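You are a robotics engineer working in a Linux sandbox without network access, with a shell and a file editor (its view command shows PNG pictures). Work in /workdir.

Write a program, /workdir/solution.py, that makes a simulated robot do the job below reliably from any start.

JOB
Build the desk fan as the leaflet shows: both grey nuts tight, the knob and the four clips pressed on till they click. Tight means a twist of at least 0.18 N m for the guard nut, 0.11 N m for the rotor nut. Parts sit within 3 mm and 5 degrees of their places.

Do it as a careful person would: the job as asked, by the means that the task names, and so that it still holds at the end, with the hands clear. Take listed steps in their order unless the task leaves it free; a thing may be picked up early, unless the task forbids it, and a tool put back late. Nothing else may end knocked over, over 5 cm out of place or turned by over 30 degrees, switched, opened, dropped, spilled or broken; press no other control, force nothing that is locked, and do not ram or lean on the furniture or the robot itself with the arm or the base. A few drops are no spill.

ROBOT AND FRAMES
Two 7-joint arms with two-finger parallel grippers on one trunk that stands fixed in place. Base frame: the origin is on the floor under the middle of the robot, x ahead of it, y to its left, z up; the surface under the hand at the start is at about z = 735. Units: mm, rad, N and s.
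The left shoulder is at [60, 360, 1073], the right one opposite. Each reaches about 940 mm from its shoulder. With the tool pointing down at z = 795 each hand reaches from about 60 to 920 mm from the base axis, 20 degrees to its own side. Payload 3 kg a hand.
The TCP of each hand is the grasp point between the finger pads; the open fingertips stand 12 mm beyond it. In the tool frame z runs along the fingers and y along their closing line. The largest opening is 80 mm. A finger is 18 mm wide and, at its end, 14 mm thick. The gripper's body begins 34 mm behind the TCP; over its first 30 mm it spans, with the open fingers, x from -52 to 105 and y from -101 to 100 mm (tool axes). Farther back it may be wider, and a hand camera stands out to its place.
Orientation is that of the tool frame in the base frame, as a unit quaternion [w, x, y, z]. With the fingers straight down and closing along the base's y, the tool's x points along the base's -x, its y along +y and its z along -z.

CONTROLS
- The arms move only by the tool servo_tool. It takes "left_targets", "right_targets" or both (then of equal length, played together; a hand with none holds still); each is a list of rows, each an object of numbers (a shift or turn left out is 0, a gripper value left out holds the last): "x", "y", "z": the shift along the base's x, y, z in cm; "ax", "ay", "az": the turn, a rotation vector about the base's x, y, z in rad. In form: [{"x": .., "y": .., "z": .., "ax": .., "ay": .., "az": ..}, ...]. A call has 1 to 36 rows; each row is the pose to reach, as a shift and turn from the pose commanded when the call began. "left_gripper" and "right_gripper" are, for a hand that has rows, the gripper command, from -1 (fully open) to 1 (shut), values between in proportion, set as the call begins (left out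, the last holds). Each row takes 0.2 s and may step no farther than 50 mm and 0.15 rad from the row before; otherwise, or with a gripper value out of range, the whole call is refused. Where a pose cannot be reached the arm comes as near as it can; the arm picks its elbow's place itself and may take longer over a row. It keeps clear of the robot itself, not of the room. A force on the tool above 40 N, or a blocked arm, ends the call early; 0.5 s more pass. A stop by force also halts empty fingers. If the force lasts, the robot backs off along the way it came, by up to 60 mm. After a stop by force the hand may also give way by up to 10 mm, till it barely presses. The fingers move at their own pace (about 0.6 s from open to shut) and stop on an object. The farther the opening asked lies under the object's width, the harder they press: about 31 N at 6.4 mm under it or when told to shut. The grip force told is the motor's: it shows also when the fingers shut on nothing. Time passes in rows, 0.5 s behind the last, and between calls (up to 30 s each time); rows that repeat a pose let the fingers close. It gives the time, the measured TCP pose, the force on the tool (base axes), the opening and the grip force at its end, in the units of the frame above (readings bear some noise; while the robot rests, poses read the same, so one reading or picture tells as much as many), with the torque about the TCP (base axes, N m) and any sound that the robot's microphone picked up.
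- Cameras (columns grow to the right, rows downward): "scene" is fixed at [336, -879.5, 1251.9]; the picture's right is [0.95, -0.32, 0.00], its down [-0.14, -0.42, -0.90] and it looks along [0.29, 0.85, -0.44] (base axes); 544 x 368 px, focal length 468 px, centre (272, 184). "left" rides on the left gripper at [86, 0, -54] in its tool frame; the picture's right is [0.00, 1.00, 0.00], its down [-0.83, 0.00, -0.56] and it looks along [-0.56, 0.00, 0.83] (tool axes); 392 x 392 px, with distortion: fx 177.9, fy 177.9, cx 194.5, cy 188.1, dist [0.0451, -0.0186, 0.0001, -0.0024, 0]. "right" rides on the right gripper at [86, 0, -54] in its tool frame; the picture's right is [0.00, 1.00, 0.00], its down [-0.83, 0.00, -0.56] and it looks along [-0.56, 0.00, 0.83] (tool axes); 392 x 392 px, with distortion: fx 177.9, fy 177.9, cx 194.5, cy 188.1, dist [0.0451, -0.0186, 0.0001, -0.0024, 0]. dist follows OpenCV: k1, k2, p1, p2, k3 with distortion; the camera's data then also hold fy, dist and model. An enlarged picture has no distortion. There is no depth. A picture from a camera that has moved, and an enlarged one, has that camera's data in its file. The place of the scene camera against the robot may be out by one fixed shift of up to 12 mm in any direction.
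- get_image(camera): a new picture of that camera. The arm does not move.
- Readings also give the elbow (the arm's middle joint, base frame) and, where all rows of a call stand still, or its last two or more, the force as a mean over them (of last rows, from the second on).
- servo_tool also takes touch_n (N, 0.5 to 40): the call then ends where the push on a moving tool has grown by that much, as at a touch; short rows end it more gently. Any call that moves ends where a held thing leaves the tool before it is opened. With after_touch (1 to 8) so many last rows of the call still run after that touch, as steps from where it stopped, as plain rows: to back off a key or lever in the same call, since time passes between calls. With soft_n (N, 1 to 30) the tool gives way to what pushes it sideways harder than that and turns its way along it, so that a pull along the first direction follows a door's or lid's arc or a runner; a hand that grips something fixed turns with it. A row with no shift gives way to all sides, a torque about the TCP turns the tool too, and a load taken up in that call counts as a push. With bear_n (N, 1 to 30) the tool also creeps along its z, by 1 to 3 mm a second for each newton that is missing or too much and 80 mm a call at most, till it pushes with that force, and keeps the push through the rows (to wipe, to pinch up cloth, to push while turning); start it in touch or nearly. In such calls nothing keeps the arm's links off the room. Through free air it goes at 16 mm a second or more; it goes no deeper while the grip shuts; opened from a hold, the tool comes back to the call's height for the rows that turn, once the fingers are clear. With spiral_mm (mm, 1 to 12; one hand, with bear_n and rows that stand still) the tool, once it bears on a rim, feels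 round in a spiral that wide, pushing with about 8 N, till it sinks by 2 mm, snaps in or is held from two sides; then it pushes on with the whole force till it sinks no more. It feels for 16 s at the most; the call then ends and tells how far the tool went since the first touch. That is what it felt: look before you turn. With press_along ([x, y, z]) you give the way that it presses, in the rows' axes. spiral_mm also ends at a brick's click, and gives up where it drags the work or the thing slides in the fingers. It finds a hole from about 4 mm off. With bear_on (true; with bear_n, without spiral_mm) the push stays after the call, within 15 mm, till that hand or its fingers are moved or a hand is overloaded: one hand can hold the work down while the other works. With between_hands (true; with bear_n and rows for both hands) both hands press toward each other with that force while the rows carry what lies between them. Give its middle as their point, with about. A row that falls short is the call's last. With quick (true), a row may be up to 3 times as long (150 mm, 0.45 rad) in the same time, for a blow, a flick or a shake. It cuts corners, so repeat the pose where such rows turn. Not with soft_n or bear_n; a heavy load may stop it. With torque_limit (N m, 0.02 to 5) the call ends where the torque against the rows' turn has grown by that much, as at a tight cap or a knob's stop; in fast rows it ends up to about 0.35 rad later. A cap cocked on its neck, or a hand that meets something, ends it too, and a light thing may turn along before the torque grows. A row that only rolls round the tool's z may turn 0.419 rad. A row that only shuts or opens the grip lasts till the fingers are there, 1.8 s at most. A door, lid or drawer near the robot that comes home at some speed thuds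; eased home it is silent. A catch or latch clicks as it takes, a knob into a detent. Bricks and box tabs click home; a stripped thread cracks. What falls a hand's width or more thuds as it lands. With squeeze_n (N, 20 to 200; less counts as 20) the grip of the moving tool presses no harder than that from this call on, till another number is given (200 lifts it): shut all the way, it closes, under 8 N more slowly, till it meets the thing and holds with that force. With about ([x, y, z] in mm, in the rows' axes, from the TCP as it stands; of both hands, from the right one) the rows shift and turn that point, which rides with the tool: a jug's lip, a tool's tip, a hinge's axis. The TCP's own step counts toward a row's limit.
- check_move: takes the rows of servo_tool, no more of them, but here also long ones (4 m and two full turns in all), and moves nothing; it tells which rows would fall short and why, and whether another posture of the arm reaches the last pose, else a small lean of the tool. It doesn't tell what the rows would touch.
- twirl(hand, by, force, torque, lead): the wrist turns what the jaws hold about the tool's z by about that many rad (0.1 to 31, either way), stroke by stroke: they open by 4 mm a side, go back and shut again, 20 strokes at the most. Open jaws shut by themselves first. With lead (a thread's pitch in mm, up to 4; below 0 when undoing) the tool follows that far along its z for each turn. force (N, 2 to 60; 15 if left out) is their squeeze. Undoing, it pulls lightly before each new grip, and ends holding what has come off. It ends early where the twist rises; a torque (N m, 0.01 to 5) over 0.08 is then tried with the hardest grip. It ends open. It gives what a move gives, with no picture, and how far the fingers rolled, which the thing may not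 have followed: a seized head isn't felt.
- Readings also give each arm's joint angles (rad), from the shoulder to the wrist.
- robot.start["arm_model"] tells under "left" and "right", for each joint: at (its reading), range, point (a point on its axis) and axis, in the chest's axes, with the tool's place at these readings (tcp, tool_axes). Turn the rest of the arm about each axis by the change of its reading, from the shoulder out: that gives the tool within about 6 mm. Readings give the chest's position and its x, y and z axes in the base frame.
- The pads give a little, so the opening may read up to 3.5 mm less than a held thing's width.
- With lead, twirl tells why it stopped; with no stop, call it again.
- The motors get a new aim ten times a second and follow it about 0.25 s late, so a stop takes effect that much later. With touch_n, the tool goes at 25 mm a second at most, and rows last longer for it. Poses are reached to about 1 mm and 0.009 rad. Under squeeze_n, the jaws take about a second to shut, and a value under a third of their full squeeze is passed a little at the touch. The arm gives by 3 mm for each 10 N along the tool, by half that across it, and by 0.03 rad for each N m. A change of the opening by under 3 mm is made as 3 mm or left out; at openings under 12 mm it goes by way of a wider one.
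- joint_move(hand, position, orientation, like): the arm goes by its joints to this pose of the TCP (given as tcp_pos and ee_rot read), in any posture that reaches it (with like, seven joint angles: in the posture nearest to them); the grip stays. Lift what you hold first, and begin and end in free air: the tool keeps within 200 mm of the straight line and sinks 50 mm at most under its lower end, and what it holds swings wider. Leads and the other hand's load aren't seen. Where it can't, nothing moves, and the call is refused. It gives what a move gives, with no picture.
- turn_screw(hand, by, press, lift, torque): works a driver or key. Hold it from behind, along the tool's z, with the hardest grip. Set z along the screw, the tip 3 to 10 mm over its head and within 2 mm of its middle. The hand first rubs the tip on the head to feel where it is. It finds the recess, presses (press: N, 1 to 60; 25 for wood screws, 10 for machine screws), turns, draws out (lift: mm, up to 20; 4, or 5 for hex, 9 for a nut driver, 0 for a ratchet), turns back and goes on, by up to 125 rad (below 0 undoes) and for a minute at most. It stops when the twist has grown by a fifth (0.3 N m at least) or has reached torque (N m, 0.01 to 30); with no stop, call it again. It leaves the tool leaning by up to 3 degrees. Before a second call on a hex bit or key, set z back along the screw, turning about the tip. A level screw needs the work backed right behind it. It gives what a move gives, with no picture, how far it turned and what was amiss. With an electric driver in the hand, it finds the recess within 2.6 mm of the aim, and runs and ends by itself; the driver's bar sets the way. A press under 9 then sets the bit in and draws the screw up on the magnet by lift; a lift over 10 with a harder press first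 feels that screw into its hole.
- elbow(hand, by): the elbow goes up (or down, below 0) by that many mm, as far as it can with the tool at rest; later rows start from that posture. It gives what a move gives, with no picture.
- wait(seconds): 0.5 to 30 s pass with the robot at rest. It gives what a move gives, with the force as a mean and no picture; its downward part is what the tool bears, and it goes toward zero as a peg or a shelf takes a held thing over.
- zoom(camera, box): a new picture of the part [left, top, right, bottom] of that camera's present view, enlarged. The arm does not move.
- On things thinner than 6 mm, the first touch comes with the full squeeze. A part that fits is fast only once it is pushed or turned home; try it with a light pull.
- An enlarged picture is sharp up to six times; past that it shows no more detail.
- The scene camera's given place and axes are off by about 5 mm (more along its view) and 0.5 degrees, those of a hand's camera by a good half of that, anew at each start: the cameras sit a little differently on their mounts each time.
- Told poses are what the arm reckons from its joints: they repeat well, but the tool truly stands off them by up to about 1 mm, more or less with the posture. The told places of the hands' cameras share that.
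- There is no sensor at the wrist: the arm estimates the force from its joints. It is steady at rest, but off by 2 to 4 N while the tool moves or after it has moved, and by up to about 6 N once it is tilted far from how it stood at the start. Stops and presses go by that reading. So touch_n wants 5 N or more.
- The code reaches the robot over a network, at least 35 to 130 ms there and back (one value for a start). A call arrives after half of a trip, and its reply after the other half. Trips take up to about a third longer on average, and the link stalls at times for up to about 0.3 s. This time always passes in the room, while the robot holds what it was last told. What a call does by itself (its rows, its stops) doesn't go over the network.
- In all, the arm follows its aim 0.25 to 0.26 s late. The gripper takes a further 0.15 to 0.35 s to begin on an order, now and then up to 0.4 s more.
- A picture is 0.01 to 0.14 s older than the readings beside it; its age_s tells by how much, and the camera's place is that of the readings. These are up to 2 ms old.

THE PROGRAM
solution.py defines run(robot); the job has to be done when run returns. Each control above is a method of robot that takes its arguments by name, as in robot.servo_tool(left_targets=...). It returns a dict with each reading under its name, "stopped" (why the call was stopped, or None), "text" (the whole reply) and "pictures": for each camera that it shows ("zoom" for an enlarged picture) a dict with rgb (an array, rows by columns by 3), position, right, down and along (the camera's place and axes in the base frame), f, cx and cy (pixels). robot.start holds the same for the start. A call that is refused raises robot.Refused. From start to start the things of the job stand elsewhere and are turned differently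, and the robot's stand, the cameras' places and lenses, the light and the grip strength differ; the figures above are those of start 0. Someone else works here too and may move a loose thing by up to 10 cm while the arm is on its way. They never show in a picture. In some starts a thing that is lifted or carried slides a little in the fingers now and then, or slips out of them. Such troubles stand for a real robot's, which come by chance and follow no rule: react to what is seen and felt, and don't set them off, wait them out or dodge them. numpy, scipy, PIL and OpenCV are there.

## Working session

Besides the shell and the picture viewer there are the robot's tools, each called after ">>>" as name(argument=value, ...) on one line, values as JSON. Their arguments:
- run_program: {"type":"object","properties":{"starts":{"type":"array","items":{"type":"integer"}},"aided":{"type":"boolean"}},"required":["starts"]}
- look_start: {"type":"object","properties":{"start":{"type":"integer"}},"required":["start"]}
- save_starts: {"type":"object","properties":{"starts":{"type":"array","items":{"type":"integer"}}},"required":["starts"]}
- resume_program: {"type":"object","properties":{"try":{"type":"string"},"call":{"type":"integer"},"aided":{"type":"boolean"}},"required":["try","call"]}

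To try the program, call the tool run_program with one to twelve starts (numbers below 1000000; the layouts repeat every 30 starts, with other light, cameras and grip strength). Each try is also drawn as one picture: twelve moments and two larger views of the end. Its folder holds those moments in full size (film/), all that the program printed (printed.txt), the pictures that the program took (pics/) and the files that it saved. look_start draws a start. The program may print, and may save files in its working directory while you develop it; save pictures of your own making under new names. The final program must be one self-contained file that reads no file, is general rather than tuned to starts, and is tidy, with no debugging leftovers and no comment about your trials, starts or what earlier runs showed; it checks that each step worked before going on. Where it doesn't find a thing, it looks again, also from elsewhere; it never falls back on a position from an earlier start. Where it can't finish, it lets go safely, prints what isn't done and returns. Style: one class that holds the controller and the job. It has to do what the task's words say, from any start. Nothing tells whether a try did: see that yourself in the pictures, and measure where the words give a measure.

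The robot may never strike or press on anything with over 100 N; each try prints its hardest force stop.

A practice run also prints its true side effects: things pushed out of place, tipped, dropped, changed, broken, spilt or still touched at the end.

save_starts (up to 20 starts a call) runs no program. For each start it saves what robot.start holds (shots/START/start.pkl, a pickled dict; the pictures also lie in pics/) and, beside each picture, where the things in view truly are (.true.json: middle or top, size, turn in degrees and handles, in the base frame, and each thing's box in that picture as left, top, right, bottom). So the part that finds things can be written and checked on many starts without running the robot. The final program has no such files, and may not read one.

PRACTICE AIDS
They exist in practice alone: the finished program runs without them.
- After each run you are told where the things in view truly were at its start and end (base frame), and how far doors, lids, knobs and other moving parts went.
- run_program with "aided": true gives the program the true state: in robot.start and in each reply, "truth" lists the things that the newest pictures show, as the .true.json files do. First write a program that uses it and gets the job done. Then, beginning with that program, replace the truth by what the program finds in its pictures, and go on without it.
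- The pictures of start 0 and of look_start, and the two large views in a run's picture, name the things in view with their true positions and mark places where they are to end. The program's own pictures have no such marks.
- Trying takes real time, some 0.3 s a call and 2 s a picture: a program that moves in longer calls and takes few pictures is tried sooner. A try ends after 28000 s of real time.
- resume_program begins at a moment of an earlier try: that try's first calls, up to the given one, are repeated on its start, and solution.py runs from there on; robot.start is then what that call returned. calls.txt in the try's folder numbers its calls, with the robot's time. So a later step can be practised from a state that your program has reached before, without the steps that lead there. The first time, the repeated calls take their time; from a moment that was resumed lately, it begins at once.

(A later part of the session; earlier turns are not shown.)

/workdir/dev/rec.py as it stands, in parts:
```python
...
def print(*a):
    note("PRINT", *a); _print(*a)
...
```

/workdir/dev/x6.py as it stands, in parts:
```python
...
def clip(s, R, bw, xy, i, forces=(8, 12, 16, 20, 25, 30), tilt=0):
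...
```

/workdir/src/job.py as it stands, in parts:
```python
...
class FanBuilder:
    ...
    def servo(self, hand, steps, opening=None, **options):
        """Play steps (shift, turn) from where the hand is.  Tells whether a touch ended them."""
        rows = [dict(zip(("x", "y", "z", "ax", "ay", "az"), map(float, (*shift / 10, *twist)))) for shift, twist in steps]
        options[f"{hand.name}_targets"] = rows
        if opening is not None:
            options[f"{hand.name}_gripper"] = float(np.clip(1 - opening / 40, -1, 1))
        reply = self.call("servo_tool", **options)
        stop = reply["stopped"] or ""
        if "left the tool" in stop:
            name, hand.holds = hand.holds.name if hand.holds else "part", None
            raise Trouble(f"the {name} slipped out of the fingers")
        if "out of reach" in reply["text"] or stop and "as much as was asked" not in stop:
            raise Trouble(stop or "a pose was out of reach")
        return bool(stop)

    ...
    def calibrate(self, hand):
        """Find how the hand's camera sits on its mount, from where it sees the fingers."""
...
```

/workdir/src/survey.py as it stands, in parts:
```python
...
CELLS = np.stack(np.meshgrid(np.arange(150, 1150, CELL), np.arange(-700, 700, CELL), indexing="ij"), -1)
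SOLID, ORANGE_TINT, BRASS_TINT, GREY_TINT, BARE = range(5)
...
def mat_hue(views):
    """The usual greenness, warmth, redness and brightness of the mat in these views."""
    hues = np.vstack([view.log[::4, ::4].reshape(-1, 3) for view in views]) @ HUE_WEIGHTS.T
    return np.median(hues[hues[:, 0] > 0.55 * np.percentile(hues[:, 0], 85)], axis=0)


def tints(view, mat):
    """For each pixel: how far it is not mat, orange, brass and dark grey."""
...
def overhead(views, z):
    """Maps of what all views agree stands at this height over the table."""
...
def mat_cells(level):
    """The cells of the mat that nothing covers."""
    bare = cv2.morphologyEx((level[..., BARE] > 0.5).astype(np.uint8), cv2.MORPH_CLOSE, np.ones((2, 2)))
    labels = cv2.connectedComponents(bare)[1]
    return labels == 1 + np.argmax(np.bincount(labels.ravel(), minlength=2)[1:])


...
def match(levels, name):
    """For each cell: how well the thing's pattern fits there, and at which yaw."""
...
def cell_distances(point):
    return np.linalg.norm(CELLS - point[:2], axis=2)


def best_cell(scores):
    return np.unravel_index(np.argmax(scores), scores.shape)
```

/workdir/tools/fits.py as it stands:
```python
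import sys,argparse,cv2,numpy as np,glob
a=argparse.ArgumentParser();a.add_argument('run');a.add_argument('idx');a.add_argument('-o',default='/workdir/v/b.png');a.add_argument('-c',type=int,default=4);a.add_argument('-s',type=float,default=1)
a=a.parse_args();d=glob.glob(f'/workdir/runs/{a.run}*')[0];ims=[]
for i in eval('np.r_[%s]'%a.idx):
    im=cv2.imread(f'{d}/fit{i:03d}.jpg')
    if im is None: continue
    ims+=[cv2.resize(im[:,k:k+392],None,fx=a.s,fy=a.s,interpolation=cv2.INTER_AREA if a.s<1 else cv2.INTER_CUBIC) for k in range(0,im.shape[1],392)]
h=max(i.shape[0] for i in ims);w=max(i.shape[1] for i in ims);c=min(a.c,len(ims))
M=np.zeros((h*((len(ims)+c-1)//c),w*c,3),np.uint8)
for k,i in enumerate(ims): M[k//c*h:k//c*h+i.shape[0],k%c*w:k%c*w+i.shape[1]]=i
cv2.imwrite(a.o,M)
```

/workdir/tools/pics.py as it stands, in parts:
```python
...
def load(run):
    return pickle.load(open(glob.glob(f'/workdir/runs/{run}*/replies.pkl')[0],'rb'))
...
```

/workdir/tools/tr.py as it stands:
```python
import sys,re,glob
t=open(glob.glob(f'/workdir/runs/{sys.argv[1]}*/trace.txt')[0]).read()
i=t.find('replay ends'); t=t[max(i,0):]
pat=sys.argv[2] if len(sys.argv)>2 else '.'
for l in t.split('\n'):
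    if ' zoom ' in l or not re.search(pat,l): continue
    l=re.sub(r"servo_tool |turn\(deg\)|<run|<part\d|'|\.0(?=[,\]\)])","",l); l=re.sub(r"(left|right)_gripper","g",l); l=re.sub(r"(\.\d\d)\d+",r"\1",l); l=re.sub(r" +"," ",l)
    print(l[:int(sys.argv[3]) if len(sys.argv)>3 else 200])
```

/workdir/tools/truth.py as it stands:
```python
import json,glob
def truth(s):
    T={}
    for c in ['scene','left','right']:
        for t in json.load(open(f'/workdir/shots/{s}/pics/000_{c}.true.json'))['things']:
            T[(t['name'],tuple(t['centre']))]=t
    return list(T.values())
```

```bash
cd /workdir; python tools/tr.py 031 "STEP|SURVEY|PRINT|HELD|HEIGHT|LOWERED|TRUE|fit[0-9]|heard" 175 | head -105 | cut -c1-175
```

```text
==== STEP prepare t 0.0
 fit000 calibrate<prepare at [ 1.81 0.2 -2.07] moved [0.13 0.2 0.41] [-0.14 0.08 -0.05] support 1.00
 fit001 calibrate<prepare at [2.62 0.82 1.66] moved [ 0.14 -0.18 -0.02] [ 0.07 -0.09 -0.16] support 0.99
SURVEY [(stand, 630, -15), (bowl, 532, 195), (dome, 517, -230), (rotor, 812, 282), (guard nut, 780, -290), (knob, 742, 112), (spacer, 762, 27), (rotor nut, 807, 62), (clip, 69
==== STEP site_stand t 67.0
 fit002 measure<find stand at [630.14 -15.52 735.13] moved [-1.86 0.48 0.13] [ 0. -0. 2.92] support 0.64
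 fit003 measure<find stand at [629.8 -15.22 735.19] moved [-0.34 0.3 0.19] [ 0. -0. -0.04] support 0.58
 fit004 measure<find stand at [630.11 -15.48 735.42] moved [-0.04 0.04 0.42] [ 0. -0. 0.03] support 0.61
 TRUE fan stand [393 2 826] yaw -101 tilt 0
 fit005 measure<measure_fan stand at [417.63 -2.96 735.13] moved [0.13 0.54 0.13] [0. 0. 1.98] support 0.63
==== STEP fit knob t 95.4
 fit006 measure<find knob at [740.67 110.89 734.12] moved [ 0.17 -0.61 -0.88] [ 0. -0. 0.] support 0.99
 fit007 measure<find knob at [741.14 110.56 734.37] moved [ 0.48 -0.33 -0.63] [-0. -0. -0.] support 0.99
 fit008 measure<find knob at [741.01 110.95 734.61] moved [ 0.34 0.06 -0.39] [-0. -0. 0.] support 0.92
 fit009 see_held<see_held knob at [741.05 111.16 735.15] moved [-0.27 0.22 -0. ] [ 0.49 0.19 -0. ] support 0.91
 HELD knob [ 2.86 -0.22 16.56] model [ 2.6 0. 16.64] tilt 0.5
 TRUE speed knob [741 111 767] yaw 111 tilt 0 rel [ 0.15 -0.62 9.13]
 fit010 see_held<see_held knob at [741.41 111.57 759.14] moved [-0.22 0.23 -0. ] [0.16 0.93 0. ] support 0.79
 HELD knob [ 2.86 -0.17 16.57] model [ 2.6 0. 16.64] tilt 0.9
 TRUE speed knob [340 13 801] yaw 178 tilt 0 rel [1.16 0.21 8.93]
 fit011 measure_post<put_on knob at [417.68 -3.24 735. ] moved [ 0.05 -0.27 -0. ] [0. 0. 0.] support 0.97
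 TRUE speed knob [341 12 793] yaw 178 tilt 0 rel [ 0.71 -0.51 8.87]
 fit012 see_held<see_held knob at [341.37 12.34 785.03] moved [-0.12 0.01 -0.01] [-0.1 0.93 0. ] support 0.86
 HELD knob [ 2.71 -0.01 16.61] model [ 2.6 0. 16.64] tilt 0.9
 LOWERED knob True [-0.06 0.13 21.51]
 TRUE speed knob [341 12 764] yaw 178 tilt 0
 fit013 height_on_fan<height_on_fan knob at [341.56 12.37 755.9 ] moved [ 0.3 -0.03 -0.1 ] [ 0. 0. -0.] support 0.91
 HEIGHT knob 0.90
c103 t=134.3 l n=6 {bear_n: 20, press_along: [0, 0, -1]} press<fit<<module> | [344.9, 11.5, 785.6] F [0, 2.7, 21.5] M [0.25, 0.36, -0.05] w 0.0 21.0 | heard: snap
 fit014 height_on_fan<height_on_fan knob at [341.52 12.44 754.24] moved [ 0.25 0.04 -0.26] [-0. 0. 0.] support 0.91
 HEIGHT knob -0.76
==== STEP fit bowl t 135.3
 fit015 measure<find bowl at [532.25 194.06 735.2 ] moved [-0.25 0.06 0.2 ] [-0. 0. 0.33] support 0.97
 fit016 measure<find bowl at [532.53 193.94 735.07] moved [ 0.28 -0.11 0.07] [-0. 0. 0.04] support 0.92
 fit017 measure<find bowl at [532.42 194. 735.09] moved [ 0.17 -0.06 0.09] [0. 0. 0.02] support 0.95
 TRUE bowl guard [532 194 783] yaw -145 tilt 1 rel [ 0.07 -83.02 13.83]
 fit018 see_held<see_held bowl at [532.68 193.55 758.23] moved [ 0.47 -0.15 -1.38] [ 0.24 -0.73 0.03] support 0.87
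 HELD bowl [ -0.5 -82.72 38.95] model [ -0.17 -83.08 37.57] tilt 0.8
 TRUE bowl guard [ 465 -113 967] yaw -102 tilt 1 rel [ 0.13 -83.07 14.29]
 fit019 measure_fan<measure_post at [418.21 -3.04 735.65] moved [-0.12 -0.08 0.65] [-0. 0. 0.24] support 0.57
 TRUE bowl guard [417 -3 959] yaw -101 tilt 0 rel [ 0.43 -83.5 14.49]
 fit020 see_held<see_held bowl at [418.1 -2.71 933.77] moved [ 0.15 0.28 -0.69] [ 0.53 -0.19 -0.02] support 0.70
 HELD bowl [ -0.54 -82.39 39.63] model [ -0.5 -82.72 38.95] tilt 0.6
 TRUE bowl guard [418 -3 902] yaw -101 tilt 0 rel [ -0.28 -82.98 14.36]
 fit021 see_held<see_held bowl at [418.3 -3.26 876.72] moved [ 0.05 -0.06 -0.22] [0.07 0.02 0.07] support 0.71
 HELD bowl [ -0.61 -82.42 39.85] model [ -0.54 -82.39 39.63] tilt 0.1
 TRUE bowl guard [418 -3 885] yaw -102 tilt 0 rel [ -0.31 -82.87 14.46]
 fit022 see_held<see_held bowl at [418.09 -3.34 860.09] moved [-0.05 -0.13 0.41] [-0.37 0.16 0.06] support 0.67
 HELD bowl [ -0.61 -82.56 39.44] model [ -0.61 -82.42 39.85] tilt 0.4
 LOWERED bowl True [ -0.15 -0.05 124.6 ]
 fit023 height_on_fan<height_on_fan bowl at [418.35 -3.03 860.23] moved [0.14 0.01 0.23] [0.09 0.11 0.45] support 0.67
 HEIGHT bowl 0.22
==== STEP fit guard nut t 165.5
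 fit024 measure<find guard nut at [ 777.42 -290.61 734.04] moved [-0.58 0.39 -0.96] [0. 0. 0.] support 0.95
 fit025 measure<find guard nut at [ 777.01 -290.53 734.46] moved [-0.41 0.08 -0.54] [ 0. 0. -0.] support 0.74
 fit026 measure<find guard nut at [ 777.41 -290.6 734.73] moved [-0.01 0. -0.27] [-0. 0. 0.] support 0.83
 fit027 see_held<see_held guard nut at [ 777.81 -291.08 735.14] moved [ 0.37 -0.19 -0. ] [-0.02 0.97 -0. ] support 0.78
 HELD guard nut [ 0.35 0.03 17.4 ] model [-0.06 0. 17.4 ] tilt 1.0
 TRUE guard nut [ 778 -291 765] yaw -28 tilt 0 rel [-0.02 0.35 12.1 ]
 fit028 see_held<see_held guard nut at [ 777.82 -290.57 759.9 ] moved [-0.19 -0.02 -0. ] [-0.23 -0.18 0. ] support 0.78
 HELD guard nut [-0.22 0.09 17.4 ] model [-0.06 0. 17.4 ] tilt 0.3
 TRUE guard nut [338 29 969] yaw -28 tilt 0 rel [ 0.04 0.29 12.4 ]
 fit029 measure_fan<measure_post at [417.19 -2.53 734.93] moved [-0.32 -0.2 -0.07] [ 0. -0. 0.] support 1.00
 TRUE guard nut [417 -3 939] yaw -28 tilt 0 rel [-0.1 0.31 11.6 ]
 fit030 see_held<see_held guard nut at [416.8 -2.82 933.33] moved [-0.18 -0.04 -0. ] [-0.04 -0.16 -0. ] support 0.77
 HELD guard nut [-0.21 0.11 17.4 ] model [-0.06 0. 17.4 ] tilt 0.2
 LOWERED guard nut True [ -0.03 -0.18 136.3 ]
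 TRUE guard nut [417 -3 877] yaw -28 tilt 0
 fit031 height_on_fan<height_on_fan guard nut at [416.84 -2.88 870.66] moved [-0.35 -0.35 -0.34] [-0. -0. -0.] support 0.87
 HEIGHT guard nut 6.66
 TRUE fan stand [393 4 826] yaw -108 tilt 0
 TRUE bowl guard [417 -3 885] yaw -108 tilt 0
 TRUE speed knob [343 21 763] yaw 171 tilt 0
 TRUE guard nut [417 -3 870] yaw -40 tilt 0
 fit032 height_on_fan<height_on_fan guard nut at [417.29 -2.5 863.37] moved [0.11 0.04 0.37] [0. 0. 0.] support 0.80
 HEIGHT guard nut -0.63
==== STEP check_pegs t 320.6
 fit033 measure_fan<measure_pegs at [417.52 -3.5 734.92] moved [ 0.33 0.44 -0.08] [-0. 0. -0.] support 0.88
 fit034 measure_pegs<check_pegs at [417.72 -2.76 859.3 ] moved [ 0.2 0.74 -0.7 ] [-0. -0. -0.09] support 0.89
==== STEP fit spacer t 325.8
 fit035 measure<find spacer at [761.42 26.83 734.66] moved [-0.08 0.33 -0.34] [ 0. -0. 0.] support 0.90
 fit036 measure<find spacer at [760.99 26.26 734.27] moved [-0.43 -0.56 -0.73] [-0. 0. -0.] support 0.80
 fit037 measure<find spacer at [761.51 26.82 735.14] moved [ 0.09 -0.01 0.14] [-0. -0. 0.] support 0.84
 fit038 see_held<see_held spacer at [761.41 27.47 734.76] moved [ 0.25 0.08 -0. ] [0.09 2.17 0. ] support 0.82
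 HELD spacer [-1.05 0.07 14.2 ] model [-1.29 0. 14.16] tilt 2.2
 TRUE shaft spacer [761 27 764] yaw 145 tilt 0 rel [-0.6 -0.22 9.92]
 fit039 see_held<see_held spacer at [760.99 26.97 759.58] moved [ 0.16 0.06 -0. ] [ 0.77 -0.59 -0. ] support 0.87
 HELD spacer [-1.13 0.03 14.19] model [-1.29 0. 14.16] tilt 1.0
 TRUE shaft spacer [349 -56 972] yaw 149 tilt 9 rel [-0.52 -0.08 9.2 ]
 fit040 measure_fan<measure_post at [414.72 -9.48 735.01] moved [0. 0.32 0.01] [-0. 0. -0.] support 0.55
 TRUE shaft spacer [415 -9 938] yaw 150 tilt 0 rel [-0.62 -0.05 9.72]
 fit041 see_held<see_held spacer at [414.8 -9.08 933.52] moved [ 0.02 0.17 -0. ] [ 0.91 -0.36 -0. ] support 0.86
 HELD spacer [-1.17 -0.13 14.18] model [-1.29 0. 14.16] tilt 1.0
 LOWERED spacer False [ -0.48 -0.31 181.9 ]
 LOWERED spacer False [ -0.12 -0.03 181.8 ]
 LOWERED spacer False [ 0.21 -0.27 182. ]
 LOWERED spacer False [ -0.39 0.33 181.6 ]
 LOWERED spacer False [ 0.04 0.35 181.5 ]
 LOWERED spacer False [ 0.33 -0.92 181.1 ]
 LOWERED spacer False [ 0.38 -1.08 181.3 ]
 LOWERED spacer False [ 0.68 0.14 181.1 ]
 LOWERED spacer False [ 0.14 0.4 181.1 ]
 LOWERED spacer False [ -0.48 -0.47 180.8 ]
 LOWERED spacer False [ -0.29 -0.92 180.7 ]
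 LOWERED spacer False [ -0.38 -0.7 180.1 ]
```

```bash
cd /workdir; python tools/tr.py 031 "STEP|PRINT|HEIGHT|LOWERED.*True|measure_fan<|measure_pegs<|heard|cpu|SURVEY" 150 | grep -v "^c" | tail -n +22 | cut -c1-150|head -70; tail -1 runs/031*/trace.txt; grep -n "measure_fan<measure_post" runs/031*/trace.txt | grep fit | cut -c1-20 | tr '\n' ' '
```

```text
PRINT Setback at 409 s: the spacer doesnt go on.
SURVEY [(stand, 417, -2), (dome, 517, -232), (rotor, 812, 280), (spacer, 635, 170), (rotor nut, 807, 60), (clip, 765, -67), (clip, 692, -142), (clip, 
 fit047 measure_fan<measure_post at [415.22 -9.97 735.01] moved [-0.18 0.23 0.01] [-0. -0. -0.] support 0.60
PRINT Setback at 527 s: the spacer doesnt go on.
SURVEY [(stand, 415, -9), (dome, 517, -230), (rotor, 812, 280), (spacer, 590, 170), (rotor nut, 807, 60), (clip, 765, -67), (clip, 690, -145), (clip, 
 fit054 measure_fan<measure_post at [414.96 -12.32 735. ] moved [-0.25 -0.25 0. ] [ 0. -0. 0.] support 0.61
PRINT Setback at 642 s: the spacer doesnt go on.
SURVEY [(stand, 417, -2), (dome, 517, -230), (rotor, 812, 280), (spacer, 640, 162), (rotor nut, 807, 62), (clip, 652, -190), (clip, 765, -67), (clip, 
 fit061 measure_fan<measure_post at [415.11 -10.21 735.02] moved [-0.29 -0.01 0.02] [-0. -0. 0.] support 0.60
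PRINT Setback at 756 s: the spacer doesnt go on.
SURVEY [(stand, 417, -2), (dome, 517, -230), (rotor, 812, 282), (spacer, 597, 170), (rotor nut, 807, 62), (clip, 710, -497), (clip, 710, -412), (clip,
PRINT Setback at 844 s: the spacer slipped out of the fingers.
SURVEY [(stand, 417, -2), (dome, 517, -232), (rotor, 812, 280), (spacer, 552, 110), (rotor nut, 807, 62), (clip, 692, -142), (clip, 807, 155), (clip, 
 fit073 measure_fan<measure_post at [416.96 -3.05 734.84] moved [-0.54 0.15 -0.16] [-0. -0. -0.] support 0.88
 LOWERED spacer True [ -0.18 -0.48 140.91]
 HEIGHT spacer -0.01
==== STEP fit rotor t 900.7
 fit081 measure_fan<measure_post at [416.79 -2.81 735.15] moved [-0.17 0.24 0.15] [-0. -0. 0.] support 0.88
 LOWERED rotor True [ -0.17 -0.44 151.2 ]
 HEIGHT rotor 0.09
==== STEP fit rotor nut t 930.0
 fit089 measure_fan<measure_post at [417.25 -3.68 735.09] moved [-0.24 -0.17 0.09] [ 0. -0. -0.] support 0.91
 LOWERED rotor nut True [ -0.93 0.13 179.7 ]
 HEIGHT rotor nut 6.06
 HEIGHT rotor nut None
PRINT Setback at 1075 s: the rotor nut isnt down on its seat.
SURVEY [(stand, 417, -5), (dome, 517, -230), (rotor nut, 757, -640), (clip, 710, -497), (clip, 710, -412), (clip, 757, -577), (clip, 807, 155)]
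PRINT Setback at 1140 s: the rotor nut isnt where it was.
SURVEY [(stand, 417, -5), (dome, 517, -230), (rotor nut, 757, -580), (clip, 710, -497), (clip, 710, -412), (clip, 807, 155), (clip, 757, -637)]
PRINT Setback at 1207 s: a pose was out of reach.
SURVEY [(stand, 417, -5), (dome, 517, -230), (rotor nut, 757, -580), (clip, 710, -497), (clip, 712, -412), (clip, 692, -142), (clip, 807, 155)]
PRINT Setback at 1273 s: a pose was out of reach.
SURVEY [(stand, 417, -5), (dome, 517, -230), (rotor nut, 757, -580), (clip, 712, -497), (clip, 692, -142), (clip, 710, -412), (clip, 650, -190)]
PRINT Setback at 1338 s: a pose was out of reach.
SURVEY [(stand, 417, -5), (dome, 517, -230), (rotor nut, 757, -580), (clip, 690, -142), (clip, 710, -412), (clip, 710, -497), (clip, 807, 155)]
PRINT Setback at 1405 s: the rotor nut isnt where it was.
SURVEY [(stand, 417, -5), (dome, 517, -230), (rotor nut, 642, -502), (clip, 710, -412), (clip, 712, -497), (clip, 650, -190), (clip, 757, -577)]
PRINT Setback at 1473 s: the rotor nut isnt where it was.
SURVEY [(stand, 417, -5), (dome, 517, -230), (rotor nut, 517, -612), (clip, 712, -497), (clip, 807, 155), (clip, 760, -580), (clip, 692, -142)]
PRINT Setback at 1540 s: the rotor nut isnt where it was.
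PRINT Not done: rotor nut, finding the pegs, dome, clip 1, clip 2, clip 3, clip 4.
cpu 77.7 calls 1078 t 1547.8
159:  fit019 measure 210:  fit029 measure 302:  fit040 measure 424:  fit047 measure 546:  fit054 measure 668:  fit061 measure 860:  fit073 measure 898:  fit081 measure 936:  fit089 measure 
```

```bash
cd /workdir; python tools/fits.py 031 2,19,40,73,$(grep -B2 "HEIGHT rotor nut None" runs/031*/trace.txt | grep -o "fit[0-9]*" | tail -1 | sed 's/fit0*//'),34 -c 5 -s .75; grep -A62 "HEIGHT rotor nut 6" runs/031*/trace.txt | tail -32 | sed 's/servo_tool //' | cut -c1-200
```

```text
c723 t=1069.2 l n=4 {'bear_n': 3} roll<tighten<fit | [417.4, -4.1, 923.4] F [-1.4, 0.2, 5.8] M [0.03, 0.03, 0.35] w 26.9 35.9  | 
c724 t=1070.6 l n=4 {'bear_n': 3} roll<tighten<fit | [417.1, -3.8, 923.4] F [-0.1, -0.2, 3.0] M [-0.07, 0.16, 0.33] w 27.2 36.3  | 
c725 t=1072.0 l n=4 {'bear_n': 3} roll<tighten<fit | [417.5, -3.8, 923.3] F [2.7, -2.5, 1.6] M [-0.07, 0.0, 0.17] w 26.9 36.2  | 
c726 t=1074.0 l n=4 {'left_gripper': -0.050000000000000044} tighten<fit<<module> | [417.6, -3.8, 923.3] F [-0.2, 0.1, -0.5] M [-0.06, -0.01, -0.01] w 41.8 0.1  | 
c727 t=1075.1 l n=3  lift<tighten<fit | [417.1, -3.4, 966.8] F [0.5, -1.5, -1.3] M [0.15, 0.24, -0.16] w 41.8 0.2  | 
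c728 zoom left height_on_fan<height_on_fan<fit
    TRUE fan stand [394   5 826] yaw -120 tilt 0
    TRUE bowl guard [416  -7 885] yaw -121 tilt 0
    TRUE shaft spacer [415  -7 880] yaw -109 tilt 180
    TRUE fan rotor [419  -6 896] yaw 54 tilt 0
    TRUE speed knob [348  32 763] yaw 159 tilt 0
    TRUE guard nut [415  -7 870] yaw -52 tilt 0
    TRUE rotor nut [415  -7 916] yaw -54 tilt 0
  fit092 height_on_fan<height_on_fan rotor nut at [417.36  -3.83 909.73] moved [ 0.11 -0.15 -0.27] turn(deg) [ 0. -0.  0.] support 0.48
  HEIGHT rotor nut None
PRINT Setback at 1075 s: the rotor nut isn't down on its seat.
c729 t=1077.0 l n=4 {'left_gripper': -0.44499999999999984} let_go<<module><_run_code | [417.1, -3.4, 966.7] F [0.2, -1.6, -1.5] M [0.15, 0.21, -0.17] w 57.8 0.1  | 
c730 t=1078.4 l n=4  lift<let_go<<module> | [416.9, -3.1, 1006.5] F [-0.6, 1.0, -1.1] M [-0.12, 0.01, -0.09] w 57.8 0.1  | 
c731 t=1083.2 l n=19 {'left_gripper': -1.0} travel<survey_views<survey | [400.8, 199.5, 1060.5] F [0.0, -1.4, -1.6] M [0.19, 0.04, -0.19] w 79.9 0.1  | 
c732 zoom left survey_views<survey<survey
c733 zoom left survey_views<survey<survey
c734 t=1085.6 l n=8 {'left_gripper': -1.0} travel<survey_views<survey | [580.1, 200.2, 1059.2] F [0.8, -0.5, -1.5] M [-0.08, 0.2, -0.01] w 79.9 0.0  | 
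c735 zoom left survey_views<survey<survey
c736 zoom left survey_views<survey<survey
c737 t=1087.9 l n=8 {'left_gripper': -1.0} travel<survey_views<survey | [759.5, 199.9, 1060.6] F [-0.6, -1.4, -2.3] M [0.19, -0.02, -0.08] w 79.9 0.0  | 
c738 zoom left survey_views<survey<survey
c739 zoom left survey_views<survey<survey
c740 t=1091.3 l n=13  travel<park<travel | [420.1, 430.0, 1039.9] F [1.0, -1.7, 0.3] M [0.22, 0.12, -0.1] w 79.9 0.1  | 
c741 t=1093.7 r n=9 {'right_gripper': -1.0} travel<survey_views<survey | [399.9, -200.5, 1060.1] F [-1.8, -0.4, 0.8] M [-0.08, -0.23, -0.02] w 79.6 0.0  | 
c742 zoom right survey_views<survey<survey
c743 zoom right survey_views<survey<survey
c744 t=1096.1 r n=8 {'right_gripper': -1.0} travel<survey_views<survey | [579.9, -199.7, 1060.2] F [-1.2, 0.6, -0.8] M [-0.15, -0.13, -0.07] w 79.6 0.0  | 
```

View /workdir/v/b.png

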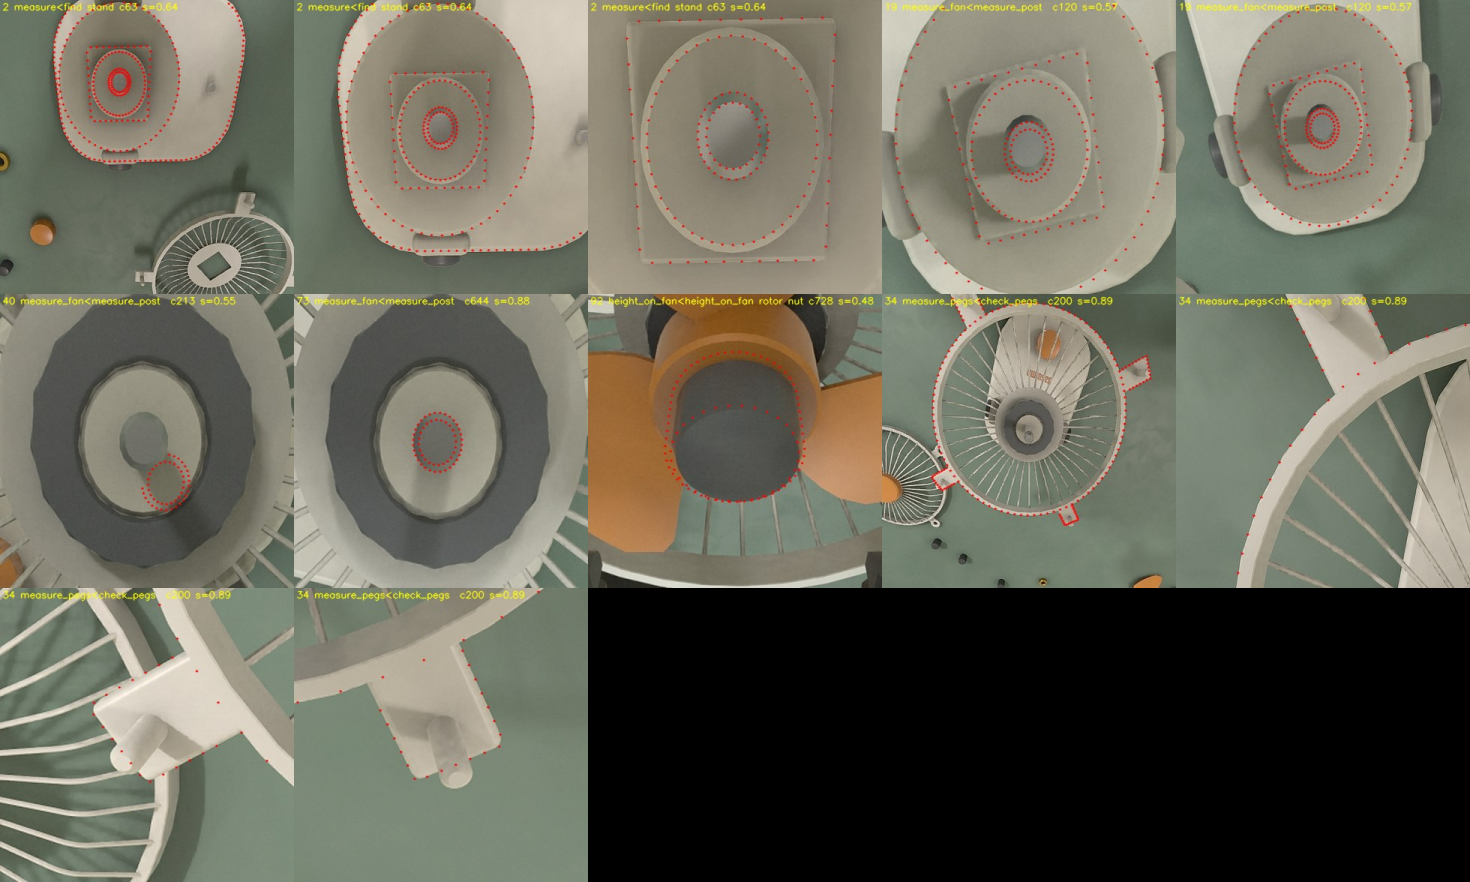

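```bash
cd /workdir; cat > tools/off.py <<'E'
"""offline helpers: rebuild calibrated views from a recorded run"""
import sys,pickle,glob,time
sys.path.insert(0,'/workdir/tools')
exec(''.join(open('/workdir/src/'+f+'.py').read() for f in('core','models','survey','plan','job')))
from truth import truth
np.set_printoptions(precision=2,suppress=True,linewidth=200)
N={'fan stand':'stand','bowl guard':'bowl','domed guard':'dome','fan rotor':'rotor','speed knob':'knob','guard nut':'guard nut','shaft spacer':'spacer','rotor nut':'rotor nut','guard clip':'clip'}
def unpack(r):
    r=dict(r);r['pictures']={n:{**p,'rgb':cv2.imdecode(p['rgb'],1)} for n,p in r['pictures'].items()};return r
class Run:
    def __init__(s,run):
        s.dir=glob.glob(f'/workdir/runs/{run}*')[0];s.L=pickle.load(open(s.dir+'/replies.pkl','rb'));s.layout=int(s.dir.split('start')[1])%30
        s.start=unpack(s.L[0][2]);s.b=FanBuilder(s);s.hand={h.name:h for h in s.b.hands}
        for h in s.b.hands:
            s.i=next(i for i,(n,k,r) in enumerate(s.L) if n=='zoom' and k['camera']==h.name)-1
            s.b.calibrate(h)
    def _next(s,**k): s.i+=1;return unpack(s.L[s.i-1][2])
    zoom=servo_tool=_next
    Refused=KeyError
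    def view(s,i):
        s.i=i;h=s.hand[s.L[i][1]['camera']];v=s.b.zoom(h,[0]*4);v.hand=h.name;return v
    def surveys(s):
        out=[];last=-99
        for i,(n,k,r) in enumerate(s.L):
            if n=='zoom' and k['box'][1]==0 and k['box'][3]==215:
                if i-last>7: out.append([])
                out[-1].append(i);last=i
        return out
    def survey_views(s,idx):
        vs=[s.view(i) for i in idx]
        for h in s.hand:
            own=[v for v in vs if v.hand==h];m=mat_hue(own)
            for v in own: v.tints=tints(v,m)
        return vs
def picture_of(o): return (255*np.dstack([o[...,BRASS_TINT]+o[...,ORANGE_TINT],.4*mat_cells(o)+o[...,BRASS_TINT]+.3*o[...,ORANGE_TINT],o[...,GREY_TINT]+.3*o[...,SOLID]]).clip(0,1)).astype(np.uint8)[::-1,::-1,::-1]
E
cat > dev/sv1.py <<'E'
exec(open('/workdir/tools/off.py').read())
r=Run('031');S=r.surveys();print([len(s) for s in S]);ims=[]
for idx in (S[0],S[4],S[6][:12],S[6]):
    vs=r.survey_views(idx);lv=functools.lru_cache(None)(lambda z:overhead(vs,z));ims.append(picture_of(lv(6)))
    sc,_=match(lv,'clip');o=''
    for k in range(8):
        c=best_cell(sc);o+=' %s %.2f'%(CELLS[c].astype(int),sc[c]);sc[cell_distances(CELLS[c])<30]=0
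    print(len(idx),o)
cv2.imwrite('/workdir/v/a.png',cv2.resize(np.vstack([np.hstack(ims[:2]),np.hstack(ims[2:])]),None,fx=1.3,fy=1.3))
E
python dev/sv1.py; grep -B3 "out of reach\." runs/031*/trace.txt | grep "^c.*servo" | cut -c1-520 | tail -2
```

```text
[28, 12, 12, 12, 28, 12, 196]
28  [ 690 -142] 0.68 [ 710 -497] 0.64 [ 710 -412] 0.63 [ 757 -577] 0.60 [ 607 -182] 0.59 [ 470 -142] 0.59 [807 155] 0.58 [ 567 -317] 0.56
28  [597 172] 0.73 [ 710 -497] 0.65 [ 710 -412] 0.62 [ 607 -182] 0.61 [ 470 -142] 0.59 [ 650 -190] 0.56 [ 757 -577] 0.56 [ 567 -317] 0.55
12  [807 155] 0.73 [ 692 -145] 0.71 [ 652 -190] 0.70 [ 710 -497] 0.67 [ 710 -412] 0.64 [ 607 -182] 0.59 [ 470 -142] 0.56 [767 -67] 0.54
196  [ 757 -580] 0.68 [ 710 -497] 0.61 [ 607 -182] 0.60 [ 470 -142] 0.60 [ 710 -412] 0.58 [ 567 -317] 0.58 [ 757 -637] 0.57 [ 430 -280] 0.56
c875 t=1272.7 servo_tool r n=13 {'right_gripper': -0.125} travel<find<grip | [815.5, -560.4, 818.8] F [-0.8, 1.1, 0.5] M [0.02, 0.08, 0.11] w 44.5 0.1  | right hand out of reach, approached as far as the arm can: row 10 (row 10: joint 1 at its end (1 is at the shoulder); short by 11.0 mm and 0.0 rad)
c924 t=1337.8 servo_tool r n=13 {'right_gripper': -0.125} travel<find<grip | [815.0, -561.4, 817.6] F [-0.6, 0.2, -0.4] M [0.03, -0.08, 0.04] w 44.5 0.0  | right hand out of reach, approached as far as the arm can: row 10 (row 10: joint 1 at its end (1 is at the shoulder); short by 10.0 mm and 0.0 rad)
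```

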